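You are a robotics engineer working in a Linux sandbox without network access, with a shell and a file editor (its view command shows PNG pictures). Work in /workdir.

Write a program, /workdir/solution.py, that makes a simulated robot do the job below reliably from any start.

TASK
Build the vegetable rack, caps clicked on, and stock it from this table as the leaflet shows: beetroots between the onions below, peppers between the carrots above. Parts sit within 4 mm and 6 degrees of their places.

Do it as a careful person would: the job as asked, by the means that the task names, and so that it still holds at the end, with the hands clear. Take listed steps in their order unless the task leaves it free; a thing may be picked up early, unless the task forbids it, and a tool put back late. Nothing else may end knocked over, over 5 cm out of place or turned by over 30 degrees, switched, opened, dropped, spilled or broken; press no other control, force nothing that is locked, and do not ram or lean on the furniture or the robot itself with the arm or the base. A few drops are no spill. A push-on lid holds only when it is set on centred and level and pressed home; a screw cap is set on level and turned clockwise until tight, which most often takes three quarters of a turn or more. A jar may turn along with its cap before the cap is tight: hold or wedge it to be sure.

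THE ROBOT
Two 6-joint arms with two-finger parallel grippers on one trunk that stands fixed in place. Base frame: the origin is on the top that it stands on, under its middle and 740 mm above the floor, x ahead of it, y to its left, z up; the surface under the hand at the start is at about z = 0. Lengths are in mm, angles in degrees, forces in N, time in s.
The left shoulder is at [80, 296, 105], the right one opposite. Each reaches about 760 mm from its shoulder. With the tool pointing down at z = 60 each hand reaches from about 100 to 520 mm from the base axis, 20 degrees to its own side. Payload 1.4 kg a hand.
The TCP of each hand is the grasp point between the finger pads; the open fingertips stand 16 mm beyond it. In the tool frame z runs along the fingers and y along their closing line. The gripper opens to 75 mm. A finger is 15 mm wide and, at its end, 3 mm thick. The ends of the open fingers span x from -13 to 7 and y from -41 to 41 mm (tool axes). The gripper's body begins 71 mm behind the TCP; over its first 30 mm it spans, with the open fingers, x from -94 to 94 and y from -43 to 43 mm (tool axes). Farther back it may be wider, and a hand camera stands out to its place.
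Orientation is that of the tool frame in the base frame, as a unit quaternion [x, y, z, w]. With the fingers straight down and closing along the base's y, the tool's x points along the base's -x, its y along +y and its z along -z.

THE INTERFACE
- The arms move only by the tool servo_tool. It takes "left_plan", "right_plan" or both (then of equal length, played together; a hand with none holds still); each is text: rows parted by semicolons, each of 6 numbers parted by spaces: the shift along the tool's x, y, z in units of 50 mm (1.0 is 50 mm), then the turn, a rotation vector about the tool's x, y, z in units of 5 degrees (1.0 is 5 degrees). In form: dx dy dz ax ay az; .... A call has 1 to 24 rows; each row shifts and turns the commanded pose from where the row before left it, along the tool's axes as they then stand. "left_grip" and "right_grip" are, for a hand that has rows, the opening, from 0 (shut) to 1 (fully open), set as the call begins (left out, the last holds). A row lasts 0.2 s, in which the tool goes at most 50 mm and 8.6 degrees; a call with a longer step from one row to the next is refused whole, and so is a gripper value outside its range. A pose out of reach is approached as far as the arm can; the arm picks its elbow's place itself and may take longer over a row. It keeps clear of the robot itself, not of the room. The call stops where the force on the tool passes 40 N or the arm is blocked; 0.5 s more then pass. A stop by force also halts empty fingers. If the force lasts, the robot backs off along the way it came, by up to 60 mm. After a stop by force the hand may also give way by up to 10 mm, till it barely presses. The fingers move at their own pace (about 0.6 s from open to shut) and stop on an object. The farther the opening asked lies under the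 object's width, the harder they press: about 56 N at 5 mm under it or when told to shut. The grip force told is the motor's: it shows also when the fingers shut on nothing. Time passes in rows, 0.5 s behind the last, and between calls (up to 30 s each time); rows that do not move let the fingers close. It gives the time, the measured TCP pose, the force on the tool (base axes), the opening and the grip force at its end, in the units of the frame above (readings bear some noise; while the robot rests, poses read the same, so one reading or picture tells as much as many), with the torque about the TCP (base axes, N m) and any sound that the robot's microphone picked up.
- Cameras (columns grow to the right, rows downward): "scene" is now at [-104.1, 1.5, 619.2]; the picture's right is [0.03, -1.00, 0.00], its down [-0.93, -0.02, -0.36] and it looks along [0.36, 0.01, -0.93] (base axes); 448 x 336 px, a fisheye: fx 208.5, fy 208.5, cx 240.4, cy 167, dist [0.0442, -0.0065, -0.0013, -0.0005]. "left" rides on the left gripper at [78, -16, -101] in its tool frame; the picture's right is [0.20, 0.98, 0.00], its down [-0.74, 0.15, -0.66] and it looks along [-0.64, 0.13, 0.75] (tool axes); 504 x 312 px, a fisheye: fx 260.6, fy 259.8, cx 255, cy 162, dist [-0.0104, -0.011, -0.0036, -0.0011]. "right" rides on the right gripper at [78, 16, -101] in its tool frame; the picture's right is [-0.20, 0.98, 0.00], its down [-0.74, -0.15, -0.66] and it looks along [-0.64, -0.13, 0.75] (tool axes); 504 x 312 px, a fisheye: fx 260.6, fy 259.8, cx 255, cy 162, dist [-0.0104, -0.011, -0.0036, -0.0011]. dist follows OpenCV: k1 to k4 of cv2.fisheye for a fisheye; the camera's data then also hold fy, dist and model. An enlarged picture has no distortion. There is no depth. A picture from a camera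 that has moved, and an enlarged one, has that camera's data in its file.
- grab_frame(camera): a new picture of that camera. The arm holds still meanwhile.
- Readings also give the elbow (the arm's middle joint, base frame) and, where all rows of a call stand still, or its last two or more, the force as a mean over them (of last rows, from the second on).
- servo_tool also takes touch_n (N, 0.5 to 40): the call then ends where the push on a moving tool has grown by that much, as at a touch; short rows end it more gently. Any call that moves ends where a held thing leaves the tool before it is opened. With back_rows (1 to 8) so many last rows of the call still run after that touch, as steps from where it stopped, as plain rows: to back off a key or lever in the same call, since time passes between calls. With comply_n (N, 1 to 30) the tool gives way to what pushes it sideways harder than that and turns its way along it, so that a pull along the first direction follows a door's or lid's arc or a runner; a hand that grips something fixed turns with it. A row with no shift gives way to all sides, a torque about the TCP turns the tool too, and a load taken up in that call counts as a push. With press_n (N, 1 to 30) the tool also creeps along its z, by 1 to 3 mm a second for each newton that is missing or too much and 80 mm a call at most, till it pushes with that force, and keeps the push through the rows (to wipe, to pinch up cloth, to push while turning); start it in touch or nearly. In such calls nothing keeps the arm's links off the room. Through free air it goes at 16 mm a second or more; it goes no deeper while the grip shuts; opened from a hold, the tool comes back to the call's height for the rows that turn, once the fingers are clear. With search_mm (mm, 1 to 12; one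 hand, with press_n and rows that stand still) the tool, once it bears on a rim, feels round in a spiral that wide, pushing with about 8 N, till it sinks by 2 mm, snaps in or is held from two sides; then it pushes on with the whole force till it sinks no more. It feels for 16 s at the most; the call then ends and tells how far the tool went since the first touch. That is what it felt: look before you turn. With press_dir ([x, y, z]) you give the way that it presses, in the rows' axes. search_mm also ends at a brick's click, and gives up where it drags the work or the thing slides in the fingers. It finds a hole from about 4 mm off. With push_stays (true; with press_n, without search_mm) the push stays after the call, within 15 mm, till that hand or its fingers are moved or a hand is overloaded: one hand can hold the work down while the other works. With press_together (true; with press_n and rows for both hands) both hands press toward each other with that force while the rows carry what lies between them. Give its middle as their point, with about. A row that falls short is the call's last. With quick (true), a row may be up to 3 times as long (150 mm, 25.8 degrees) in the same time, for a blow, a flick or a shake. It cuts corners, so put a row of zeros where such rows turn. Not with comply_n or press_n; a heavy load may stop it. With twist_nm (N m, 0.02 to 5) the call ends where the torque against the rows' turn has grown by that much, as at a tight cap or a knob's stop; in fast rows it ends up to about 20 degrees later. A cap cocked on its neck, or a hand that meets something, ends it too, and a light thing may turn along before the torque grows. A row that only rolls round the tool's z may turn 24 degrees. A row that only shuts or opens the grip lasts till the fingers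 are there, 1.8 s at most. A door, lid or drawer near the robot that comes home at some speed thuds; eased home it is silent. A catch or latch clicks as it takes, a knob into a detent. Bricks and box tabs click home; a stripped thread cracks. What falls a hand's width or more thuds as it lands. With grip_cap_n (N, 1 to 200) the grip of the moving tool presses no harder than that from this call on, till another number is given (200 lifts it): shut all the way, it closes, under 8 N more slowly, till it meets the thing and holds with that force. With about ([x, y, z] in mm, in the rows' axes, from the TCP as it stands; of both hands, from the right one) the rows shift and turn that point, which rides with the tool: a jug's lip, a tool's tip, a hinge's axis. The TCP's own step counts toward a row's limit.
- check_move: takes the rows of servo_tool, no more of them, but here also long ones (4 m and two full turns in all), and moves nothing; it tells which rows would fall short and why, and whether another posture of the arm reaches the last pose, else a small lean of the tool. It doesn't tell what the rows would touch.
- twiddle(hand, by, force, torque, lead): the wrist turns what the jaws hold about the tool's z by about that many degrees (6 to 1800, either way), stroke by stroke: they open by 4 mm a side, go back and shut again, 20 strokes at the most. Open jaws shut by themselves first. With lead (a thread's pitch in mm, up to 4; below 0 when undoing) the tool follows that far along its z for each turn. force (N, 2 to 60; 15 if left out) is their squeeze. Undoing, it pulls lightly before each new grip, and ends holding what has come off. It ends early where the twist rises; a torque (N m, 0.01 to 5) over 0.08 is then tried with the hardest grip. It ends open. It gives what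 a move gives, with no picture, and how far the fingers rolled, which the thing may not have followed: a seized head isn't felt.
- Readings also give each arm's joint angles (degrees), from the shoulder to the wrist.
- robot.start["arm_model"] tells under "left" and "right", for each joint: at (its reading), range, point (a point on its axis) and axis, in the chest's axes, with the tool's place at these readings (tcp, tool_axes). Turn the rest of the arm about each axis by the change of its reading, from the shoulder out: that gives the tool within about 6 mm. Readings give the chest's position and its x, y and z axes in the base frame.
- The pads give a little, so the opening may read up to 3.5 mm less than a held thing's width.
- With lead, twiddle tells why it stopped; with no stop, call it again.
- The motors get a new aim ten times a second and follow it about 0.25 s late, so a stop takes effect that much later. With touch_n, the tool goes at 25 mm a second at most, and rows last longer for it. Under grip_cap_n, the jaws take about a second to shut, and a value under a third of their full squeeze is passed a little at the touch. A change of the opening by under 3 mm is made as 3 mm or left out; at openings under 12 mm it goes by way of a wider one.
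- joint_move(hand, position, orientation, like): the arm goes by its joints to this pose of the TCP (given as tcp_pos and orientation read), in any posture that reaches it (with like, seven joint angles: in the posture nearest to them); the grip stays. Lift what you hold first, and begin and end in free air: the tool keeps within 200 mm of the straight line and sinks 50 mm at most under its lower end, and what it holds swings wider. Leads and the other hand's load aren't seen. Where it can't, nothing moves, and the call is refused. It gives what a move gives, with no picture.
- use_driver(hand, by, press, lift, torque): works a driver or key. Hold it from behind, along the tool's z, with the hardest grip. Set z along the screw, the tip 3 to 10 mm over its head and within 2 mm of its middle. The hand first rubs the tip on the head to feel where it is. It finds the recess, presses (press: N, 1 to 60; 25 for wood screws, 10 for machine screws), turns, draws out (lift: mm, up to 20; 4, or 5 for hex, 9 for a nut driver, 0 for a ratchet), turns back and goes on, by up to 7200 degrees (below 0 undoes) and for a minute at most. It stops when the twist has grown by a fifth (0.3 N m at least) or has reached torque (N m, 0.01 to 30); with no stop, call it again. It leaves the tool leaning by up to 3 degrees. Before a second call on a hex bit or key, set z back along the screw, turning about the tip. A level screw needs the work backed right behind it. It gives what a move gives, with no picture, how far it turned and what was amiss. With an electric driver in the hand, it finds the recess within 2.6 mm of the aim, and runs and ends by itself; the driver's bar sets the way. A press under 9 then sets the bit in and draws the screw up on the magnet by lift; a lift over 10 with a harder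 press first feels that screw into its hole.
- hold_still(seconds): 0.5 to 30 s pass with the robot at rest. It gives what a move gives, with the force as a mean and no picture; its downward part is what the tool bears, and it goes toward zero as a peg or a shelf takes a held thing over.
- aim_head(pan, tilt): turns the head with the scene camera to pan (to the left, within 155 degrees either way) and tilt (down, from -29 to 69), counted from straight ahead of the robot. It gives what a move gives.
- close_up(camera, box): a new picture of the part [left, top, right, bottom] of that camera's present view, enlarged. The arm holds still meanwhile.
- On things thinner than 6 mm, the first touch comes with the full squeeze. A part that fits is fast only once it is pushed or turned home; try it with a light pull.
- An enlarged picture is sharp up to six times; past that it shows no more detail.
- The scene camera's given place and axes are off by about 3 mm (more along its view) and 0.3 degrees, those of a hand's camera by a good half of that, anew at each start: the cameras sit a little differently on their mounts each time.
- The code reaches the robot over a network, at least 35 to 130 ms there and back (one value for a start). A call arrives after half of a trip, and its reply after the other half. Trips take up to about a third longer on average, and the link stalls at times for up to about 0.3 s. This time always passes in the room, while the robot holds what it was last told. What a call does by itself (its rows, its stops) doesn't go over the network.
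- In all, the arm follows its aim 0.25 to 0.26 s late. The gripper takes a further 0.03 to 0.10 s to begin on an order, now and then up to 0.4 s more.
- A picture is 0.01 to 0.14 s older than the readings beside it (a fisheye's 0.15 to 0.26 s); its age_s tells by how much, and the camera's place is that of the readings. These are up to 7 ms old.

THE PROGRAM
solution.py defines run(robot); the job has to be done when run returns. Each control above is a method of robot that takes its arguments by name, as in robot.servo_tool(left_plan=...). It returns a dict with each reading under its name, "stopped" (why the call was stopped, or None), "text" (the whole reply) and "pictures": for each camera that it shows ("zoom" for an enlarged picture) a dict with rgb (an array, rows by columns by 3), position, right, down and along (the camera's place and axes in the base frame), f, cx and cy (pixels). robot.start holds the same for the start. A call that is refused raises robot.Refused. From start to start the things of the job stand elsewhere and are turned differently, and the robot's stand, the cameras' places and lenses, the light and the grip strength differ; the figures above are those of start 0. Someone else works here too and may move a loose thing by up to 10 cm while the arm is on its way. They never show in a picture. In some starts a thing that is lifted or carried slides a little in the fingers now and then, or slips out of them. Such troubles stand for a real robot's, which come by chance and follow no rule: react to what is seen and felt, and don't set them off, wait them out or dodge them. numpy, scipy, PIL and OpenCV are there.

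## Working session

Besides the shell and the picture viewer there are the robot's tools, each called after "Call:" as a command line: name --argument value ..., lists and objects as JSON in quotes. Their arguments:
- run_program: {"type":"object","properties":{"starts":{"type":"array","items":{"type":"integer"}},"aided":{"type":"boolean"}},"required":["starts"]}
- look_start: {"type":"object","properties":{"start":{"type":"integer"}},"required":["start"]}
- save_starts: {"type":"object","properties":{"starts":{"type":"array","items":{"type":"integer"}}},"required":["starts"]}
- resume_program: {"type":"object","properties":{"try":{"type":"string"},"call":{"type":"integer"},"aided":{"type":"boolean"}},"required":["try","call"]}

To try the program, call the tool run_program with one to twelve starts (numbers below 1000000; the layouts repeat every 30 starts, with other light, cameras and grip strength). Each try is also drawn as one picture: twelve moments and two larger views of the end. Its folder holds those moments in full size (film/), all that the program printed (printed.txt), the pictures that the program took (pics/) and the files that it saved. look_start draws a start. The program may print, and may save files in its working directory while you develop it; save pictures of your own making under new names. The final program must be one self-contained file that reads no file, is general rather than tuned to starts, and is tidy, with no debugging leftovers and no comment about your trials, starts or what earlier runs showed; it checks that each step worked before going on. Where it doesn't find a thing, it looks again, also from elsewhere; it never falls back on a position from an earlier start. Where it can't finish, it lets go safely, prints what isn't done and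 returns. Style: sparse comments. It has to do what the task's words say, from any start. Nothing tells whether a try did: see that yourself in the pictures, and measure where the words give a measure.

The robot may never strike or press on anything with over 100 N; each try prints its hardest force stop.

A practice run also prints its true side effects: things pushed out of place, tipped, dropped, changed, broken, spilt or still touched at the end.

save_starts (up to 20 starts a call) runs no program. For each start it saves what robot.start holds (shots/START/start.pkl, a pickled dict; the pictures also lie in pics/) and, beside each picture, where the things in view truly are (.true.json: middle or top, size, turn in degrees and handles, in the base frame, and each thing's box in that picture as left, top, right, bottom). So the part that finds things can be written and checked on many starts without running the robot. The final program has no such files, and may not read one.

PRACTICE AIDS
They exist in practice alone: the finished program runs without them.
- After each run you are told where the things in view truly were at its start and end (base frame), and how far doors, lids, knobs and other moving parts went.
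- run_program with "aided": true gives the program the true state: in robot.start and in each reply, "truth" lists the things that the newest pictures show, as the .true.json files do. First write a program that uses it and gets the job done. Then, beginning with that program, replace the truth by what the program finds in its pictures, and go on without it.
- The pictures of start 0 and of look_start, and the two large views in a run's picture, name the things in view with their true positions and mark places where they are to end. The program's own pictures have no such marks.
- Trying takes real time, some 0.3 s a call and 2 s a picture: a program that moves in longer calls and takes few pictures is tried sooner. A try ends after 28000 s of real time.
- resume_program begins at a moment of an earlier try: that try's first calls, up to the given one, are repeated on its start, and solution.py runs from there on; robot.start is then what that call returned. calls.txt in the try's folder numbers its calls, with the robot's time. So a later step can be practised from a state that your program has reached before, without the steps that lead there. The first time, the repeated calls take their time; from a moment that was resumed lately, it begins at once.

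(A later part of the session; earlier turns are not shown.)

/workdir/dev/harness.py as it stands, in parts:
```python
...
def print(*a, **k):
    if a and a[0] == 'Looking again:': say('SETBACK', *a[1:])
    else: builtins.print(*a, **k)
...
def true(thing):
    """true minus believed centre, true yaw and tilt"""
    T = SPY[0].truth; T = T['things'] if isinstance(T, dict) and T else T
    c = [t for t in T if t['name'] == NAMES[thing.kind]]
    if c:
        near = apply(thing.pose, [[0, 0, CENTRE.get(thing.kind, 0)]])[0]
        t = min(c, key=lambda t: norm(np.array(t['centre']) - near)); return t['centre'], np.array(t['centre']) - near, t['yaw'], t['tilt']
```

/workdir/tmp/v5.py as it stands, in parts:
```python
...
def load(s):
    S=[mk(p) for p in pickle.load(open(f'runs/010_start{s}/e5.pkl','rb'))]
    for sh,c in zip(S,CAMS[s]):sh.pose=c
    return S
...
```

```bash
cd /workdir && ls runs runs/018_start0 | head -120; sed -n 1,400p runs/018_start0/log.txt | cut -c1-200 | tail -230
```

```text
runs:
002_start1
004_start6
005_start6
006_start6
007_start6
008_start6
009_start6
010_start0
010_start13
010_start18
010_start2
010_start21
010_start23
010_start4
010_start9
011_start0
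011_start2
012_start0
013_start0
014_start0
015_start0
016_start0
017_start0
017_start2
018_start0
018_start2

runs/018_start0:
cal.pkl
calls.txt
f009_green.jpg
f010_yellow.jpg
f011_holder.jpg
f012_green.jpg
f013_yellow.jpg
f014_holder.jpg
f021_green.jpg
f022_green.jpg
f024_yellow.jpg
f025_yellow.jpg
f028_green.jpg
f029_green.jpg
f032_yellow.jpg
f033_yellow.jpg
f036_yellow.jpg
f037_yellow.jpg
f040_green.jpg
f041_green.jpg
f045_cap.jpg
f056_cap.jpg
f064_cap.jpg
f068_carrot.jpg
f073_green.jpg
f074_green.jpg
f077_yellow.jpg
f078_yellow.jpg
f080_green.jpg
f081_green.jpg
f083_green.jpg
f084_green.jpg
f087_yellow.jpg
f088_yellow.jpg
f092_green.jpg
f093_green.jpg
f097_post.jpg
f106_green.jpg
f108_post.jpg
f112_post.jpg
f118_post.jpg
f124_post.jpg
f131_post.jpg
f134_post.jpg
f140_post.jpg
f144_post.jpg
f149_post.jpg
f154_post.jpg
f160_post.jpg
f163_post.jpg
f175_post.jpg
f179_green.jpg
f180_yellow.jpg
f181_holder.jpg
f190_post.jpg
f201_green.jpg
f203_post.jpg
f209_post.jpg
f215_post.jpg
f219_post.jpg
f231_post.jpg
f235_post.jpg
f243_green.jpg
f244_green.jpg
f245_post.jpg
f250_post.jpg
f252_post.jpg
f261_post.jpg
f265_post.jpg
f275_green.jpg
f276_green.jpg
f277_post.jpg
f279_post.jpg
f282_post.jpg
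f285_post.jpg
f294_post.jpg
f298_post.jpg
f302_post.jpg
f307_post.jpg
f316_post.jpg
f321_post.jpg
f334_green.jpg
f335_yellow.jpg
f336_holder.jpg
f337_post.jpg
f338_post.jpg
f339_post.jpg
f346_green.jpg
f347_green.jpg
f348_post.jpg
f355_post.jpg
[168 279s]    settle err [-0.3 -1.  -0.9 -0.1 -0.1 -0.1] F [ 1.4 -2.   0.4]
[169 281s]    slide z171 err [ 0.3 -0.3 -2.8  0.4 -0.   0.2] F [ 2.8 -6.1  1.1] open 12.9
[170 285s]    slide z151 err [ 0.2 -0.3 -4.1  0.5  0.1  0.1] F [ 2.8 -6.2  1.7] open 12.9
[171 288s]    slide z131 err [-0.2 -0.1 -0.8  0.2 -0.1  0.1] F [ 3.5 -5.3  2.8] open 12.9
[173 290s]    fingers 29.4 -> 29.6 0.0
[174 293s]    slide z172 err [ 1.7 -3.5 -2.4 -0.2 -0.1 -0.1] F [ 5.4 -9.   2.4] open 29.6
[175 293s]    fit post cam448 m1.00 (334.2 -214.6 5.0 h-62.5 t1.8) moved [-0.1  0.9 -6.2 -1.  -1.5 -0. ] sd [0.9 0.6 2.5 0.4 0.8 0. ]
[175 293s] SETBACK the post doesn't sit right
[175 293s] SNAP 175
[175 293s] RECOVER
[175 293s]    route left 1 0.0s
[179 300s]    fit green cam448 m0.83 (289.8 -85.1 -0.0 h87.3 t0.0) moved [-0.7  1.  -0.   0.  -0.  -0.1] sd [0.4 0.4 0.1 0.  0.  0.1]
[180 300s]    fit yellow cam448 m0.97 (326.5 188.0 -0.0 h-178.7 t0.0) moved [-0.  0. -0. -0. -0.  0.] sd [0.5 0.4 0.1 0.  0.  0.1]
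[181 300s]    fit holder cam448 m0.99 (317.4 347.3 -0.0 h178.4 t0.0) moved [-0.  0. -0.  0. -0.  0.] sd [0.5 0.4 0.1 0.  0.  0.1]
[187 300s]    green (289.8 -85.1 -0.0 h87.3 t0.0) 1.00 
[187 300s]    holder (317.4 347.3 -0.0 h178.4 t0.0) 1.00 
[187 300s]    yellow (326.5 188.0 -0.0 h-178.7 t0.0) 1.00 
[187 300s]    onion (324.6 -470.5 29.0 h0.0 t0.0) 0.98 
[187 300s]    onion (336.6 -386.8 29.0 h0.0 t0.0) 0.97 
[187 300s]    onion (240.9 -305.0 29.0 h0.0 t0.0) 0.96 
[187 300s]    onion (426.3 -400.7 29.0 h0.0 t0.0) 0.96 
[187 300s]    carrot (477.5 -51.9 13.5 h-92.9 t86.0) 0.94 
[187 300s]    beetroot (234.9 -384.8 27.0 h0.0 t0.0) 0.94 
[187 300s]    post (333.7 -213.9 12.0 h87.3 t0.0) 0.93 placed
[187 300s]    beetroot (442.3 -317.0 27.0 h0.0 t0.0) 0.91 
[187 300s]    pepper (340.6 -309.0 42.0 h0.0 t0.0) 0.89 
[187 300s]    cap (540.0 -22.0 0.0 h0.0 t0.0) 0.84 
[187 300s]    carrot (420.1 -59.2 13.5 h92.2 t86.0) 0.83 
[187 300s]    pepper (224.9 -466.5 42.0 h0.0 t0.0) 0.80 
[187 300s]    cap (427.6 74.3 0.0 h0.0 t0.0) 0.80 
[187 300s]    cap (455.7 -194.6 0.0 h0.0 t0.0) 0.78 
[187 300s]    cap (160.8 90.3 0.0 h0.0 t0.0) 0.75 
[187 300s]    post (407.4 344.7 6.0 h178.4 t0.0) 0.75 
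[187 300s]    post (287.4 348.1 6.0 h178.4 t0.0) 0.74 
[187 300s]    post (347.4 346.4 6.0 h178.4 t0.0) 0.73 
[187 300s]    tray (340.6 -398.8 0.0 h174.6 t0.0) 1.00 
[187 300s]    room [array([840.,   0.,   0.]), array([   0. , -650.5,    0. ]), array([ 617.3, -300. ,  119.9])] missing {}
[187 300s] SNAP 187
[187 300s] TAKE left post (287.4 348.1 6.0 h178.4 t0.0) -> (233.8 -209.1 12.0 h-52.7 t0.0) slot cost 0.4 0.8 pitch 45 45 [-15 -44 140  40  85  -5] [ 76  29  74  34 106  17]
[187 300s]    route left 2 0.4s
[190 310s]    fit post cam504 m0.99 (285.8 348.8 5.2 h178.4 t0.3) moved [-1.7  0.7 -0.8  0.3  0.1  0. ] sd [2.2 1.5 2.1 0.2 0.3 0. ]
[191 312s]    slide z143 err [-0.2 -1.6 -2.8 -0.2  0.7  0.1] F [-0.2  2.   2.8] open 41.7
[192 314s]    slide z127 err [-0.1 -1.5 -1.6 -0.1  0.5  0. ] F [-0.3  1.2  2. ] open 41.7
[193 316s]    settle err [-0.  -0.8  0.8  0.2 -0.2 -0.1] F [0.1 0.2 1.2]
[195 317s]    fingers 0 -> 13.3 56.6
[196 320s]    slide z173 err [ 1.7 -0.7 -1.5 -0.   0.2 -0.2] F [-1.9  0.2 -3.5] open 13.7
[196 320s] SNAP 196
[196 320s]    route left 3 3.3s
[201 335s]    fit green cam448 m0.90 (289.8 -85.1 -0.0 h87.2 t0.0) moved [ 0.  0. -0.  0. -0. -0.] sd [0.4 0.4 0.1 0.  0.  0.1]
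[203 335s]    fit post cam504 m0.97 (224.3 -206.4 75.7 h-53.5 t2.4) moved [-5.   5.9 -3.7  1.9  1.7 -0. ] sd [2.2 2.3 2.1 1.1 1.1 1.5]
[204 336s]    slide z190 err [ 1.1 -1.  -4.   0.5  0.1 -0. ] F [ 0.8 -7.2  4. ] open 13.7
[208 342s]    settle err [-0.2  0.5  1.2 -0.1 -0.  -0.1] F [-1.7  5.4 -3.1]
[209 342s]    fit post cam448 m1.00 (234.6 -211.4 68.1 h-52.9 t0.6) moved [ 1.  -2.8 -0.1 -0.3 -0.4 -0.1] sd [1.5 1.  2.6 0.5 0.7 1.5]
[209 342s]    aim (234.6 -211.4 68.1 h-52.9 t0.6) TRUE ([232.0, -208.0, 166.0], array([-1.9,  2.8,  2.9]), -153.0, 0)
[214 348s]    settle err [ 0.2 -0.3 -2.8  0.   0.2 -0.1] F [ 0.3 -2.1  1.5]
[215 348s]    fit post cam448 m1.00 (233.3 -210.0 63.4 h-52.9 t0.1) moved [-0.3 -0.8 -0.7  0.  -0.1 -0.1] sd [1.5 1.  2.6 0.5 0.8 1.5]
[215 348s]    aim (233.3 -210.0 63.4 h-52.9 t0.1) TRUE ([231.0, -207.0, 162.0], array([-2.4,  3.1,  3.6]), -153.0, 0)
[218 353s]    settle err [ 0.2 -0.4 -0.2  0.  -0.1 -0. ] F [ 0.2 -0.2  0.1]
[219 353s]    fit post cam448 m1.00 (234.8 -209.3 66.0 h-52.8 t1.0) moved [ 0.5  0.1 -0.7 -0.5 -0.7  0. ] sd [1.5 1.  2.6 0.4 0.7 1.5]
[219 353s]    aim (234.8 -209.3 66.0 h-52.8 t1.0) TRUE ([232.0, -206.0, 165.0], array([-1.4,  2.5,  4. ]), -153.0, 0)
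[224 362s]    settle err [-0.6  1.6 -4.1  0.7  0.1 -0.1] F [-0.9  5.6 -3.1]
[225 364s]    slide z176 err [ 1.7 -2.7 -3.4  0.3 -0.3  0.1] F [ 1.  -6.6  1.8] open 13.3
[226 367s]    slide z156 err [ 1.7 -2.1 -2.6  0.1 -0.4  0.2] F [ 0.4 -6.6  2.4] open 13.3
[227 370s]    slide z136 err [ 1.1 -2.2 -1.4  0.  -0.3  0.1] F [ 1.6 -6.1  2.3] open 13.3
[229 372s]    fingers 29.8 -> 29.2 0.0
[230 375s]    slide z181 err [ 1.8 -1.7 -3.2  0.   0.   0.1] F [ 2.  -4.9  2.4] open 29.2
[231 375s]    fit post cam448 m0.00 (235.7 -211.2 10.5 h-52.6 t0.4) moved [0. 0. 0. 0. 0. 0.] sd [1.  1.  4.  1.2 1.2 0. ]
[231 375s] PLACED post (235.7 -211.2 10.5 h-52.6 t0.4) local [-2.1 -2.  -1.4] misfit 0.81 TRUE ([234.0, -208.0, 107.0], array([-1.1,  3.3,  1.5]), -153.0, 0)
[231 375s] SNAP 231
[231 375s] TAKE left post (407.4 344.7 6.0 h178.4 t0.0) -> (246.0 43.7 12.0 h-52.8 t0.0) slot cost 0.0 0.0 pitch 70 70 [-8  6 94 60 90  1] [55 -1 99 61 90  2]
[231 375s]    route left 3 0.9s
[235 384s]    fit post cam504 m1.00 (405.3 345.9 5.7 h178.4 t0.2) moved [-2.1  1.2 -0.3  0.2 -0.   0. ] sd [1.8 1.6 2.3 0.2 0.3 0. ]
[236 386s]    slide z167 err [ 0.9  0.3 -2.  -0.   0.1  0.2] F [ 1.2 -1.   1.5] open 42.5
[237 388s]    slide z146 err [ 0.2 -0.1 -1.9  0.   0.2  0.2] F [0.5 0.1 1.3] open 42.5
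[237 388s]    settle err [ 0.2 -0.1 -1.9  0.   0.2  0.2] F [0.5 0.1 1.3]
[239 390s]    fingers 0 -> 13.3 56.2
[240 392s]    slide z188 err [ 1.1 -0.7 -1.5 -0.   0.  -0.1] F [-4.2 -0.5 -2.9] open 13.3
[240 392s] SNAP 240
[240 392s]    route left 2 0.1s
[243 398s]    fit green cam448 m0.84 (289.7 -85.1 -0.0 h87.2 t0.0) moved [-0.1 -0.  -0.   0.  -0.  -0. ] sd [0.4 0.4 0.1 0.  0.  0.1]
[244 398s]    fit green cam504 m0.57 (289.6 -85.5 -0.1 h87.2 t0.1) moved [-0.1 -0.5 -0.1  0.  -0.  -0.1] sd [0.3 0.5 0.6 0.1 0.1 0.1]
[244 398s]    fit green cam504 m0.58 (289.5 -85.6 0.0 h87.2 t0.3) moved [-0.1 -0.   0.2  0.2  0.2  0.1] sd [0.6 0.8 1.1 0.3 0.3 0.1]
[244 398s]    learn left 7 miss [-0.7  1.8 -1.4 -0.3 -0.2  0. ] tcp moved [-0.1  0.4 -0.1] left [-0.5  1.4 -1.4 -0.2 -0.2 -0. ]
[245 398s]    fit post cam504 m0.97 (252.2 43.8 82.1 h-52.5 t2.3) moved [ 1.9 -1.4  0.3 -0.9 -1.   0.2] sd [1.1 1.2 2.4 0.3 0.3 1.5]
[246 400s]    slide z205 err [ 1.6  0.4 -0.5  0.  -0.1 -0. ] F [ 1.7 -1.   3. ] open 13.3
[249 404s]    settle err [-0.3  0.2 -0.6  0.2  0.1 -0.1] F [ 0.3  3.1 -0.7]
[250 404s]    fit post cam448 m0.99 (248.1 44.3 66.9 h-52.9 t0.9) moved [ 2.7 -0.   0.5  0.3 -0.9 -0.1] sd [1.5 0.4 2.4 0.1 0.6 1.5]
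[250 404s]    aim (248.1 44.3 66.9 h-52.9 t0.9) TRUE ([246.0, 45.0, 162.0], array([-0.7,  1.5,  0.1]), -153.0, 0)
[251 406s]    settle err [ 0.5  0.1 -0.2 -0.1  0.   0. ] F [-1.7  0.2 -2.5]
[252 406s]    fit post cam448 m1.00 (245.5 42.8 65.6 h-52.8 t0.3) moved [-0.8 -0.7 -1.2  0.   0.3 -0.1] sd [1.4 0.4 2.3 0.1 0.5 1.5]
[252 406s]    aim (245.5 42.8 65.6 h-52.8 t0.3) TRUE ([244.0, 44.0, 162.0], array([-1.9,  1.1,  1.4]), -153.0, 1)
[254 408s]    settle err [-0.  -0.2  0.2 -0.2 -0.  -0. ] F [ 0.1 -0.9 -0.4]
[255 411s]    slide z190 err [ 1.  -0.4 -1.2  0.3 -0.2  0. ] F [ 1.3 -2.9  2.5] open 13.7
[256 414s]    slide z170 err [ 1.2 -0.4 -1.5  0.1 -0.   0.1] F [ 2.3 -2.6  1.5] open 13.7
[257 418s]    slide z150 err [ 0.8 -0.1 -0.1 -0.  -0.2  0. ] F [ 1.5 -3.1  1.7] open 13.7
[259 419s]    fingers 30.2 -> 30.4 0.0
[260 422s]    slide z211 err [ 1.2 -0.8 -0.6 -0.  -0.2 -0. ] F [-0.6  0.5 -3.6] open 30.4
[261 422s]    fit post cam448 m1.00 (247.3 43.8 13.0 h-52.7 t1.0) moved [ 0.1  0.3  1.1  0.2 -0.8  0. ] sd [0.9 0.4 2.7 0.1 0.6 0. ]
[261 422s] PLACED post (247.3 43.8 13.0 h-52.7 t1.0) local [ 0.2 -1.3  0.9] misfit 0.41 TRUE ([245.0, 45.0, 107.0], array([-0.5,  1.5, -1. ]), -153.0, 0)
[261 422s] SNAP 261
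[261 422s] TAKE left post (347.4 346.4 6.0 h178.4 t0.0) -> (345.8 38.8 12.0 h-42.8 t0.0) slot cost 0.0 0.0 pitch 70 70 [-10  -7 106  61  89  -1] [43 15 82 64 90  0]
[261 422s]    route left 3 0.8s
[265 429s]    fit post cam504 m0.86 (344.8 347.7 5.5 h178.4 t0.3) moved [-2.6  1.3 -0.5  0.3 -0.   0. ] sd [1.8 1.5 2.3 0.2 0.3 0. ]
[266 432s]    slide z167 err [ 1.2 -0.5 -1.8 -0.2  0.4 -0. ] F [ 0.1 -0.6  2.4] open 42.5
[267 433s]    slide z146 err [ 1.1 -0.5 -3.4 -0.2  0.4 -0. ] F [ 1.3 -0.2  0.9] open 42.5
[269 437s]    settle err [ 0.7 -0.4  0.2 -0.  -0.2  0. ] F [ 1.3  0.1 -0.5]
[271 439s]    fingers 0 -> 13.7 56.2
[272 441s]    slide z192 err [ 1.5 -0.3 -2.   0.  -0.2 -0.1] F [-3.1  0.4 -4.6] open 13.7
[272 441s] SNAP 272
[272 441s]    route left 2 0.1s
[275 446s]    fit green cam448 m0.84 (289.7 -85.1 -0.0 h87.2 t0.0) moved [-0. -0. -0.  0. -0.  0.] sd [0.4 0.4 0.1 0.  0.  0.1]
[276 446s]    fit green cam504 m0.62 (290.1 -84.6 -1.2 h87.3 t0.2) moved [ 0.4  0.5 -1.1  0.1  0.1  0. ] sd [0.2 0.5 0.6 0.1 0.1 0.1]
[276 446s]    fit green cam504 m0.64 (290.5 -85.6 -2.5 h87.0 t0.3) moved [ 0.4 -1.  -1.4 -0.2  0.2 -0.3] sd [0.5 0.9 1.3 0.4 0.4 0.2]
[276 446s]    learn left 8 miss [-3.1 -0.1  2.6  0.1 -0.3  0.3] tcp moved [-0.3  0.2  0.2] left [-2.7 -0.3  2.4  0.1 -0.3  0.3]
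[277 446s]    fit post cam504 m0.99 (344.9 40.2 75.4 h-42.7 t1.3) moved [ 2.7 -1.9  0.2 -1.1 -1.4  0.1] sd [1.2 1.  2.5 0.3 0.4 1.5]
[278 448s]    slide z209 err [ 0.5  0.2 -1.   0.1  0.3  0. ] F [ 3.1 -1.8  2.5] open 13.3
[278 448s]    settle err [ 0.5  0.2 -1.   0.1  0.3  0. ] F [ 3.1 -1.8  2.5]
[279 448s]    fit post cam448 m0.99 (350.9 38.8 65.2 h-42.6 t1.8) moved [ 5.6 -0.3 -0.8  0.2 -2.2  0.2] sd [1.7 0.4 2.2 0.1 0.6 1.5]
[279 448s]    aim (350.9 38.8 65.2 h-42.6 t1.8) TRUE ([347.0, 40.0, 163.0], array([-0.9,  1.6,  2.8]), -142.0, 1)
[281 451s]    settle err [ 0.7 -0.2 -0.7 -0.1  0.2  0.1] F [-4.6  3.  -4.4]
[282 451s]    fit post cam448 m0.98 (346.0 37.4 65.4 h-42.6 t0.3) moved [ 0.1 -0.9 -0.9  0.1  0.1 -0. ] sd [1.7 0.4 2.2 0.1 0.6 1.5]
[282 451s]    aim (346.0 37.4 65.4 h-42.6 t0.3) TRUE ([344.0, 39.0, 164.0], array([-2.5,  1.5,  3.6]), -143.0, 2)
[284 454s]    settle err [-0.3  0.3 -0.9  0.   0.1 -0.1] F [ 1.1 -1.6 -0.1]
[285 454s]    fit post cam448 m0.99 (345.5 39.2 64.8 h-42.8 t0.3) moved [ 0.4 -0.  -1.2  0.1 -0.4  0. ] sd [1.7 0.4 2.2 0.1 0.6 1.5]
[285 454s]    aim (345.5 39.2 64.8 h-42.8 t0.3) TRUE ([343.0, 40.0, 164.0], array([-2.1,  1. ,  4.2]), -143.0, 2)
[290 460s]    settle err [ 0.9 -0.4 -1.4 -0.1 -0.1  0. ] F [-1.9  0.8 -3.8]
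[291 463s]    slide z197 err [-1.2  1.3  5.2 -0.4 -0.5  0. ] F [ 5.3 -5.8  7.9] open 13.7
[292 466s]    slide z177 err [-4.5  3.9 23.7 -1.6 -1.9  0.1] F [ 0.  -0.5 12.8] open 13.7
[294 469s]    fit post cam504 m1.00 (347.1 38.4 72.8 h-42.3 t2.4) moved [-3.  -1.2  0.8 -1.4  0.7  0.3] sd [1.2 1.  2.4 0.3 0.4 1.5]
[295 470s]    slide z212 err [ 1.7 -0.6 -1.8 -0.5 -0.2 -0.1] F [-6.   4.2 -5.6] open 13.7
[297 473s]    settle err [ 0.1  0.4 -1.2 -0.1  0.2 -0. ] F [ 3.7 -4.3  3.3]
[298 473s]    fit post cam448 m1.00 (345.7 39.3 65.6 h-42.8 t0.1) moved [ 0.2  0.5 -0.2  0.2 -0.2 -0. ] sd [1.7 0.4 2.2 0.1 0.6 1.5]
[298 473s]    aim (345.7 39.3 65.6 h-42.8 t0.1) TRUE ([344.0, 40.0, 165.0], array([-1.6,  0.8,  4.4]), -143.0, 3)
[298 473s]    settle err [-0.3  0.2 -1.4  0.  -0.  -0. ] F [ 3.7 -4.3  3.3]
[299 476s]    slide z197 err [-1.8  1.6  4.8 -0.2 -0.3 -0. ] F [ 2.8 -3.3  5.4] open 13.7
[300 479s]    slide z177 err [-5.4  4.7 23.7 -1.7 -1.9  0.1] F [ 0.2 -0.6 12.7] open 13.7
[302 482s]    fit post cam504 m0.96 (346.0 38.8 72.6 h-42.7 t2.5) moved [-3.  -1.6  0.5 -1.8  0.5  0.2] sd [1.2 1.  2.5 0.3 0.5 1.5]
[303 483s]    slide z212 err [ 0.7 -2.2 -0.6 -0.2 -0.3 -0.2] F [-3.8  2.9 -4.4] open 13.7
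[306 487s]    settle err [ 0.4 -0.1 -0.8  0.  -0.  -0. ] F [-2.2  0.9 -2.8]
[307 487s]    fit post cam448 m1.00 (346.3 38.9 66.0 h-42.8 t0.2) moved [ 0.2  0.1 -0.2  0.  -0.1 -0. ] sd [1.8 0.4 2.3 0.1 0.7 1.5]
[307 487s]    aim (346.3 38.9 66.0 h-42.8 t0.2) TRUE ([344.0, 40.0, 166.0], array([-2.1,  1.3,  5. ]), -143.0, 3)
[312 493s]    settle err [-0.   0.2 -0.7  0.2 -0.  -0.2] F [-3.3  2.8 -2.6]
[313 496s]    slide z197 err [ 0.3  0.5  4.4 -0.3 -0.3 -0.1] F [ 4.  -3.3  7. ] open 13.7
[314 499s]    slide z177 err [-3.9  4.  23.1 -2.  -2.2 -0.1] F [ 0.5  0.  10.8] open 13.7
[316 502s]    fit post cam504 m0.99 (345.6 38.7 73.5 h-42.3 t1.9) moved [-4.  -1.3  1.1 -1.4  1.2  0.3] sd [1.2 1.  2.4 0.3 0.4 1.5]
[317 503s]    slide z212 err [ 0.3 -0.6 -0.7 -0.3 -0.2 -0.1] F [-5.4  2.7 -5.5] open 13.7
[320 506s]    settle err [ 0.3 -0.2 -0.4 -0.1 -0.  -0.1] F [-2.3  0.9 -2.3]
[321 506s]    fit post cam448 m0.99 (346.7 38.5 65.3 h-42.8 t0.5) moved [ 0.7  0.1 -1.3  0.1 -0.5 -0. ] sd [1.7 0.4 2.1 0.1 0.6 1.5]
[321 506s]    aim (346.7 38.5 65.3 h-42.8 t0.5) TRUE ([344.0, 40.0, 167.0], array([-1.9,  1.6,  6.7]), -144.0, 3)
[326 513s]    settle err [-0.1  0.5 -0.6  0.1  0.2 -0. ] F [-2.1  1.7 -4.3]
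[327 516s]    slide z199 err [-1.7  1.7  2.9 -0.1 -0.1  0. ] F [ 2.9 -2.6  6. ] open 13.7
[328 519s]    slide z179 err [-5.1  4.7 22.2 -1.7 -1.9 -0. ] F [ 1.5 -0.8 11.9] open 13.7
[329 522s] SETBACK the post doesn't go home
[329 522s] SNAP 329
[329 522s] RECOVER
[330 523s]    route left 1 0.0s
[334 530s]    fit green cam448 m0.84 (289.8 -85.2 -0.0 h87.2 t0.0) moved [ 0.1 -0.  -0.   0.  -0.  -0. ] sd [0.4 0.4 0.1 0.  0.  0.1]
[335 530s]    fit yellow cam448 m0.97 (326.5 188.0 -0.0 h-178.7 t0.0) moved [ 0. -0. -0. -0. -0.  0.] sd [0.5 0.4 0.1 0.  0.  0.1]
[336 530s]    fit holder cam448 m0.99 (317.4 347.3 -0.0 h178.4 t0.0) moved [-0. -0. -0. -0. -0.  0.] sd [0.5 0.4 0.1 0.  0.  0.1]
[337 530s]    fit post cam448 m1.00 (333.5 -214.0 12.3 h87.2 t0.8) moved [-0.  -0.   0.3 -0.3 -0.7 -0. ] sd [0.9 0.5 2.3 0.3 0.5 0. ]
[338 530s]    fit post cam448 m0.84 (247.4 43.9 14.2 h-52.7 t1.4) moved [ 0.1  0.2  1.2  0.1 -0.4  0. ] sd [0.9 0.4 2.4 0.1 0.4 0. ]
[339 530s]    fit post cam448 m1.00 (235.8 -210.9 10.8 h-52.6 t1.2) moved [ 0.2  0.4  0.3 -0.7 -0.6 -0. ] sd [0.8 0.6 2.5 0.3 0.4 0. ]
[343 530s]    green (289.8 -85.2 -0.0 h87.2 t0.0) 1.00 
[343 530s]    holder (317.4 347.3 -0.0 h178.4 t0.0) 1.00 
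[343 530s]    yellow (326.5 188.0 -0.0 h-178.7 t0.0) 1.00 
[343 530s]    post (333.5 -214.0 12.3 h87.2 t0.8) 0.93 placed
[343 530s]    post (247.4 43.9 14.2 h-52.7 t1.4) 0.75 placed
[343 530s]    post (235.8 -210.9 10.8 h-52.6 t1.2) 0.74 placed
[343 530s]    onion (324.6 -470.5 29.0 h0.0 t0.0) 0.98 
[343 530s]    onion (336.6 -386.8 29.0 h0.0 t0.0) 0.97 
[343 530s]    onion (426.3 -400.7 29.0 h0.0 t0.0) 0.96 
[343 530s]    onion (240.9 -305.0 29.0 h0.0 t0.0) 0.96 
[343 530s]    carrot (477.5 -51.8 13.5 h-92.9 t86.0) 0.94 
[343 530s]    beetroot (234.9 -384.8 27.0 h0.0 t0.0) 0.93 
[343 530s]    beetroot (442.3 -317.0 27.0 h0.0 t0.0) 0.90 
[343 530s]    pepper (340.6 -309.0 42.0 h0.0 t0.0) 0.87 
[343 530s]    cap (540.0 -22.0 0.0 h0.0 t0.0) 0.84 
[343 530s]    carrot (420.1 -59.2 13.5 h92.2 t86.0) 0.83 
[343 530s]    cap (427.6 74.3 0.0 h0.0 t0.0) 0.80 
[343 530s]    pepper (224.9 -466.5 42.0 h0.0 t0.0) 0.80 
[343 530s]    cap (455.7 -194.6 0.0 h0.0 t0.0) 0.78 
[343 530s]    cap (160.8 90.3 0.0 h0.0 t0.0) 0.76 
[343 530s]    tray (340.6 -398.8 0.0 h174.6 t0.0) 1.00 
[343 530s]    room [array([840.,   0.,   0.]), array([   0. , -650.5,    0. ]), array([ 617.3, -300. ,  119.9])] missing {}
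[343 530s] SNAP 343
[343 530s]    route left 1 0.0s
[346 540s]    fit green cam448 m0.83 (289.7 -85.2 -0.0 h87.2 t0.0) moved [-0. -0. -0.  0. -0. -0.] sd [0.4 0.4 0.1 0.  0.  0.1]
[347 540s]    fit green cam504 m0.60 (289.3 -84.8 -1.0 h87.2 t0.2) moved [-0.4  0.4 -1.   0.1  0.1 -0. ] sd [0.2 0.5 0.6 0.1 0.1 0.1]
[347 540s]    fit green cam504 m0.64 (289.9 -85.8 -2.5 h86.9 t0.3) moved [ 0.5 -1.  -1.5 -0.4  0.1 -0.3] sd [0.5 0.9 1.3 0.4 0.4 0.3]
[347 540s]    learn left 9 miss [-1.9 -0.8  3.2  0.2 -0.2  0.3] tcp moved [-0.   0.   0.2] left [-1.8 -0.8  3.   0.3 -0.1  0.3]
[348 540s]    fit post cam504 m0.97 (351.9 35.3 72.6 h-42.0 t3.1) moved [-3.7 -2.2  1.2 -2.1  0.9  0.2] sd [1.3 1.  2.4 0.2 0.4 1.5]
[349 542s]    slide z214 err [ 0.7 -1.  -0.4 -0.4 -0.2 -0.1] F [-3.1  1.5 -2.6] open 13.7
[354 548s]    settle err [-0.2  0.4 -2.2  0.2  0.3  0. ] F [-0.2 -0.4 -0.8]
[355 548s]    fit post cam448 m1.00 (345.8 40.1 63.7 h-42.8 t0.5) moved [ 0.9  0.3 -1.1  0.2 -0.5 -0.1] sd [1.7 0.4 2.1 0.1 0.5 1.5]
[355 548s]    aim (345.8 40.1 63.7 h-42.8 t0.5) TRUE ([344.0, 41.0, 166.0], array([-1.4,  1.6,  7.3]), -144.0, 4)
[356 550s]    settle err [ 0.  -0.3  0.5 -0.1 -0.2  0. ] F [-2.   0.6 -0.7]
[357 550s]    fit post cam448 m0.99 (346.5 38.4 67.2 h-42.8 t0.4) moved [ 0.2  0.3 -0.4  0.1 -0.2 -0. ] sd [1.6 0.4 2.1 0.1 0.5 1.5]
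[357 550s]    aim (346.5 38.4 67.2 h-42.8 t0.4) TRUE ([344.0, 40.0, 170.0], array([-1.8,  1.6,  7.8]), -144.0, 4)
[358 551s]    settle err [-0.2 -0.2 -0.2  0.  -0.3 -0. ] F [-3.9  2.  -3.5]
[359 554s]    slide z200 err [-0.6  0.7  1.9 -0.  -0.2  0. ] F [ 3.4 -3.5  4.7] open 13.7
[360 557s]    slide z180 err [-4.6  3.2 20.8 -1.5 -1.9  0.1] F [ 1.2 -1.2 11.3] open 13.7
[362 559s]    fit post cam504 m0.99 (355.0 33.6 67.8 h-42.9 t6.6) moved [-3.  -3.9 -3.  -3.8 -0.9 -0.6] sd [1.3 1.  2.4 0.3 0.3 1.4]
[363 561s]    slide z215 err [ 1.1 -1.1 -1.1 -0.3 -0.2 -0. ] F [-4.7  1.9 -4.2] open 13.7
[365 563s]    settle err [-0.3 -0.   0.5 -0.2  0.1 -0. ] F [ 0.5 -1.8  0.6]
[366 563s]    fit post cam448 m0.99 (346.3 38.7 67.0 h-42.8 t0.5) moved [ 1.   0.4 -0.6  0.2 -0.6  0. ] sd [1.7 0.4 2.1 0.1 0.5 1.5]
[366 563s]    aim (346.3 38.7 67.0 h-42.8 t0.5) TRUE ([344.0, 40.0, 170.0], array([-1.6,  1.4,  8. ]), -144.0, 4)
[366 563s]    settle err [-0.8  0.2 -0.1 -0.  -0.5 -0. ] F [ 0.5 -1.8  0.6]
[367 566s]    slide z201 err [-1.2  0.6  1.5  0.1 -0.1  0.1] F [ 2.7 -1.7  2.9] open 13.7
[368 569s]    slide z181 err [-5.1  4.2 20.4 -1.6 -1.9  0.2] F [ 0.8 -1.4 11.2] open 13.7
[370 572s]    fit post cam504 m0.99 (355.4 34.7 66.7 h-42.7 t6.4) moved [-3.9 -4.  -2.5 -3.9 -0.4 -0.6] sd [1.3 1.  2.4 0.3 0.3 1.5]
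[371 573s]    slide z216 err [ 1.2 -0.8 -0.2 -0.1 -0.2  0. ] F [-2.9  1.1 -2.6] open 13.7
[374 577s]    settle err [-0.5 -0.1  0.7 -0.  -0.   0. ] F [-0.6  0.2 -0.5]
[375 577s]    fit post cam448 m0.98 (346.1 38.3 65.6 h-42.8 t0.7) moved [ 0.7 -0.1 -2.1  0.  -0.6 -0. ] sd [1.7 0.4 2.1 0.1 0.6 1.5]
[375 577s]    aim (346.1 38.3 65.6 h-42.8 t0.7) TRUE ([344.0, 40.0, 171.0], array([-1. ,  1.7, 10.4]), -144.0, 5)
[380 583s]    settle err [-0.5  0.1 -1.3  0.1  0.2 -0.1] F [-1.6  1.6 -3.9]
[381 586s]    slide z203 err [-0.7 -0.5 -0.6  0.2  0.4 -0.2] F [ 6.  -4.4  4.9] open 13.7
[382 589s]    slide z183 err [-4.7  2.9 18.3 -1.4 -1.5 -0.1] F [ 1.7 -2.4 10.4] open 13.7
[384 591s]    fit post cam504 m1.00 (354.0 33.4 66.8 h-43.1 t6.3) moved [-4.8 -4.6 -1.4 -3.9  0.3 -0.8] sd [1.3 1.  2.4 0.3 0.3 1.5]
[385 593s]    slide z218 err [ 0.8 -0.4 -0.6 -0.6  0.1 -0. ] F [-5.3  3.1 -4.9] open 13.7
[390 599s]    settle err [-0.3 -0.3 -1.   0.1  0.1 -0.1] F [ 1.6  0.1 -0.8]
[391 599s]    fit post cam448 m1.00 (346.9 40.3 66.7 h-42.7 t0.9) moved [ 1.7  1.5  0.6  0.1 -0.9  0.1] sd [1.7 0.4 2.1 0.1 0.6 1.5]
[391 599s]    aim (346.9 40.3 66.7 h-42.7 t0.9) TRUE ([346.0, 41.0, 171.0], array([0.5, 1.2, 9.3]), -144.0, 6)
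[396 606s]    settle err [-0.3  0.1  0.3 -0.1 -0.  -0.1] F [ 0.9 -3.1  1.8]
[397 606s]    fit post cam448 m1.00 (345.2 38.0 65.9 h-43.0 t0.1) moved [-0.3 -0.6 -1.4  0.1  0.1 -0.1] sd [1.6 0.4 2.1 0.1 0.5 1.5]
[397 606s]    aim (345.2 38.0 65.9 h-43.0 t0.1) TRUE ([345.0, 39.0, 172.0], array([-0.4,  1.1, 11.1]), -144.0, 7)
[400 610s]    settle err [ 0.6 -0.1 -0.4 -0.   0.  -0. ] F [ 3.9 -3.8  3.8]
[401 613s]    slide z203 err [-1.   0.6 -1.1  0.1  0.1 -0.1] F [ 3.4 -2.7  2.6] open 13.3
[402 616s]    slide z183 err [-4.6  3.  17.5 -1.3 -1.5 -0.2] F [ 2.  -1.4 11. ] open 13.3
[403 618s] SETBACK the post doesn't go home
[403 618s] SNAP 403
```

View /workdir/start0/pics/000_scene.png

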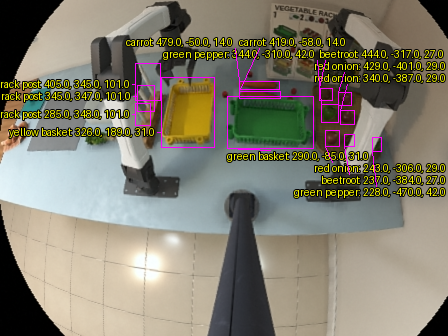

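```bash
cd /workdir && cat tmp/f1.py; ls shots/0 shots/0/pics; python3 -c "
import json;d=json.load(open('shots/0/pics/000_scene.true.json'));print(type(d));
for t in (d['things'] if isinstance(d,dict) else d): print(t)" | cut -c1-260; cat dev/t4.py; head -20 runs/018_start0/calls.txt | cut -c1-200; sed -n 272,274p runs/018_start0/calls.txt | cut -c1-200
```

```text
import pickle,json,time,sys,glob
for f in ('p1_geometry','p2_vision','p3_arm','p4_plan'): exec(open(f'src/{f}.py').read())
np.set_printoptions(precision=1,suppress=True,linewidth=170)
class R: pass
SEAT=32.
def world(s):
    d={}
    for f in glob.glob(f'shots/{s}/pics/000_*.true.json'):
        for t in json.load(open(f))['things']: d[(t['name'],tuple(t['centre']))]=t
    th=list(d.values());g=lambda n:[t for t in th if t['name']==n]
    P=lambda t,z=None:shift(*t['centre'][:2],t['centre'][2] if z is None else z)@turn('z',t['yaw'])
    W={'green':Thing('green',P(g('green basket')[0],0)),'yellow':Thing('yellow',P(g('yellow basket')[0],0))}
    p=np.array([t['centre'] for t in g('rack post')]);u=p[np.argmax(p[:,0])]-p[np.argmin(p[:,0])]
    W['holder']=Thing('holder',shift(*p.mean(0)[:2],0)@turn('z',np.degrees(np.arctan2(u[1],u[0]))))
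    L=[Thing('post',P(t,6)) for t in g('rack post')]
    for k,n in (('onion','red onion'),('beetroot','beetroot'),('pepper','green pepper')):L+=[Thing(k,P(t)) for t in g(n)]
    L+=[Thing('carrot',P(t)@turn('y',86)@shift(z=10)) for t in g('carrot')]
    c=np.mean([t['centre'] for t in g('carrot')],0);rng=np.random.default_rng(s)
    for o in ((-35,125),(35,125),(-35,-120),(20,-130)):
        for _ in range(100):
            q=c[:2]+o+rng.normal(size=2)*15
            if q[0]<515 and Space(sum([t.solids() for t in L+list(W.values())],[])).gaps(np.array([[[*q,9]]]),[12]).min()>12:break
        L.append(Thing('cap',shift(*q,0)))
    ymin=min(t.place[1] for t in L)
    room=[solid(shift(z=-50),(2000,2000,50)),solid(shift(830),(100,2000,2000)),solid(shift(y=ymin-180),(2000,100,2000)),
      solid(shift(540,c[1]-150,0)@turn('y',30)@shift(20,0,150),(20,230,150)),rod((0,0,0),(-170,0,600),55),
      solid(shift(400,W['holder'].place[1]+245,40),(280,200,40))]
    return W,L,room
def arms(s):
    r=R();r.start=pickle.load(open(f'shots/{s}/start.pkl','rb'));A=[Arm(r,'left'),Arm(r,'right')]
    for a in A:a.raw=PARK.copy()
    return A
def desc(a,v): 
    z=v.tool[:3,2];return '(%d,%d,%d)p%d'%(*v.tool[:3,3],np.degrees(np.arcsin(-z[2])))
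if __name__=='__main__':
  for s in map(int,sys.argv[1:]):
    W,L,room=world(s);A=arms(s);G=W['green'].pose;t0=time.time();done=[];out=[]
    top=G@shift(z=SEAT+SHOULDER-RING_FOOT)
    slots=[('onion',G@shift(x,y,29)) for x in(-73,73) for y in(-34,34)]+[('beetroot',G@shift(0,y,26)) for y in(-34,34)]
    ps=[('post',G@shift(x,y,SEAT)) for x,y in LUGS];slots+=sorted(ps,key=lambda p:-p[1][0,3])+[('yellow',top)]
    slots+=[('cap',top@shift(x,y,RIM)) for x,y in LUGS]+[('carrot',top@shift(0,y,3)) for y in(-50,50)]+[('pepper',top@shift(x,0,41)) for x in(-44,44)]
    L.append(W.pop('yellow'))
    for kind,T in slots:
        goals=np.array([T,T@turn('z',180)]) if kind in('yellow','carrot') else T[None]
        if kind=='carrot':goals=goals@shift(10,0,16)@turn('y',86)
        best=[]
        for t in [t for t in L if t.kind==kind]:
            sp=Space(room+sum([o.solids() for o in L+done+list(W.values()) if o is not t],[]))
            for a in A: best+=[(c,a,t,p,q) for c,p,q in transfers(a,sp,t,goals)]
        if not best:
            h=HANDLING[kind];t=[t for t in L if t.kind==kind][0];sp=Space(room+sum([o.solids() for o in L+done+list(W.values()) if o is not t],[]))
            f=lambda a,P,o,r:''.join('#' if np.isfinite(v.cost) else '.' for v in visits(a,sp,kind,P,h.grips,o,r,h.costs))[:24]
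            out.append(f'\n   {kind}:NONE{T[:2,3].round()} from {t.place} '+' '.join(f(a,t.pose[None],h.wide,h.lift)+'>'+f(a,goals,h.loose,h.drop) for a in A)+'\n');continue
        c,a,t,p,q=min(best,key=lambda b:b[0]);out.append(f'{kind[:3]} {a.name[0]} {c:.1f} p{np.degrees(np.arcsin(-p.tool[2,2])):.0f}')
        L.remove(t);t.pose=q.pose;done.append(t)
    print(s,'%.0fs'%(time.time()-t0),G[:2,3],' | '.join(out),flush=True)
shots/0:
pics
start.pkl

shots/0/pics:
000_left.json
000_left.png
000_left.true.json
000_right.json
000_right.png
000_right.true.json
000_scene.json
000_scene.png
000_scene.true.json
<class 'dict'>
{'name': 'green basket', 'centre': [290.0, -85.0, 31.0], 'size': [276.0, 161.0, 62.0], 'yaw': -92.0, 'tilt': 0, 'foot_top_z': [0.0, 62.0], 'box': [227, 96, 313, 148]}
{'name': 'yellow basket', 'centre': [326.0, 189.0, 31.0], 'size': [277.0, 161.0, 62.0], 'yaw': 2.0, 'tilt': 0, 'foot_top_z': [0.0, 62.0], 'box': [161, 77, 214, 147]}
{'name': 'rack post', 'centre': [225.0, 350.0, 101.0], 'size': [15.0, 15.0, 190.0], 'yaw': -91.0, 'tilt': 0, 'foot_top_z': [6.0, 196.0]}
{'name': 'rack post', 'centre': [285.0, 348.0, 101.0], 'size': [15.0, 15.0, 190.0], 'yaw': -91.0, 'tilt': 0, 'foot_top_z': [6.0, 196.0], 'box': [135, 103, 150, 125]}
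{'name': 'rack post', 'centre': [345.0, 347.0, 101.0], 'size': [15.0, 15.0, 190.0], 'yaw': -91.0, 'tilt': 0, 'foot_top_z': [6.0, 196.0], 'box': [137, 85, 154, 111]}
{'name': 'rack post', 'centre': [405.0, 345.0, 101.0], 'size': [15.0, 15.0, 190.0], 'yaw': -91.0, 'tilt': 0, 'foot_top_z': [6.0, 196.0], 'box': [135, 63, 160, 100]}
{'name': 'red onion', 'centre': [243.0, -306.0, 29.0], 'size': [51.0, 50.0, 52.0], 'yaw': -94.0, 'tilt': 16, 'foot_top_z': [-4.0, 62.0], 'box': [325, 130, 339, 146]}
{'name': 'red onion', 'centre': [340.0, -387.0, 29.0], 'size': [51.0, 50.0, 52.0], 'yaw': 66.0, 'tilt': 16, 'foot_top_z': [-4.0, 62.0], 'box': [340, 110, 354, 124]}
{'name': 'red onion', 'centre': [328.0, -470.0, 29.0], 'size': [51.0, 50.0, 52.0], 'yaw': 106.0, 'tilt': 16, 'foot_top_z': [-4.0, 62.0]}
{'name': 'red onion', 'centre': [429.0, -401.0, 29.0], 'size': [51.0, 50.0, 52.0], 'yaw': -174.0, 'tilt': 16, 'foot_top_z': [-4.0, 62.0], 'box': [338, 92, 351, 105]}
{'name': 'beetroot', 'centre': [237.0, -384.0, 27.0], 'size': [45.0, 48.0, 45.0], 'yaw': -55.0, 'tilt': 0, 'foot_top_z': [4.0, 49.0], 'box': [344, 134, 354, 146]}
{'name': 'beetroot', 'centre': [444.0, -317.0, 27.0], 'size': [45.0, 48.0, 45.0], 'yaw': 145.0, 'tilt': 0, 'foot_top_z': [4.0, 49.0], 'box': [319, 88, 332, 100]}
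{'name': 'green pepper', 'centre': [228.0, -470.0, 42.0], 'size': [51.0, 52.0, 77.0], 'yaw': -15.0, 'tilt': 3, 'foot_top_z': [2.0, 82.0], 'box': [372, 137, 381, 151]}
{'name': 'green pepper', 'centre': [344.0, -310.0, 42.0], 'size': [51.0, 52.0, 77.0], 'yaw': 25.0, 'tilt': 3, 'foot_top_z': [2.0, 82.0], 'box': [321, 104, 338, 122]}
{'name': 'carrot', 'centre': [419.0, -58.0, 14.0], 'size': [150.0, 31.0, 31.0], 'yaw': -90.0, 'tilt': 9, 'foot_top_z': [-5.0, 33.0], 'box': [239, 91, 280, 98]}
{'name': 'carrot', 'centre': [479.0, -50.0, 14.0], 'size': [150.0, 31.0, 31.0], 'yaw': 87.0, 'tilt': 9, 'foot_top_z': [-5.0, 33.0], 'box': [239, 81, 279, 89]}
def main(robot):
    j=Job(robot); j.unfold(); j.table.survey(); j.lay_out()
    slots=sorted(j.slots[6:10],key=lambda s:-distance(s.pose,j.table.holder.pose))
    for s in slots:
        snapshot(j)
        things=[t for t in j.table.loose if t.kind=='post']
        arm,thing,slot,pick,place=j.choose([s],things)
        j.park(j.arms[arm is j.arms[0]]); j.calibrate(arm); j.take(arm,thing,pick)
        goal=j.carry(arm,slot,place)
        C=j.check_grip(arm); say('TRUE',true('post',goal[:3,3]+[0,0,160]),apply(arm.pose@arm.grip,[[0,0,95]]),true('green',0))
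        over=levelled(goal,RIM+6)
        arm.slide(over@inv(arm.grip),8); arm.settle(over@inv(arm.grip),arm.grip[:3,3])
        j.check_aim(arm,C,grid([0],[0],(-20,120))); say('TRUE',true('post',goal[:3,3]+[0,0,160]),apply(arm.pose@arm.grip,[[0,0,95]]))
        arm.settle(over@inv(arm.grip),arm.grip[:3,3],.7)
        for z in (50,30,12):
            T=levelled(goal,z); arm.slide(T@inv(arm.grip),3); now=arm.pose@arm.grip
            say('insert',z,step_between(T,now))
            if now[2,3]-z>5:break
        j.let_go(arm,place); j.table.loose.remove(thing); j.table.placed.append(thing); s.thing=thing
        j.table.track(j.table.look(points_of(thing)),thing,np.diag([2,2,5,2,2,.01])**2)
        say('TRUE',true('post',goal[:3,3]+[0,0,95]),true('green',0))
    snapshot(j)
run=harness(main)
1 2.8 s servo_tool
2 3.6 s joint_move
3 8.8 s servo_tool
4 11.8 s servo_tool
5 12.6 s joint_move
6 17.8 s servo_tool
7 19.1 s aim_head
8 19.1 s grab_frame
9 19.3 s close_up
10 19.6 s close_up
11 19.9 s close_up
12 20.2 s close_up
13 20.4 s close_up
14 20.6 s close_up
15 20.9 s close_up
16 21.3 s close_up
17 21.6 s close_up
18 21.9 s close_up
19 31.2 s servo_tool
20 35.2 s servo_tool
272 440.8 s servo_tool
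273 442.9 s servo_tool
274 446.5 s servo_tool
```

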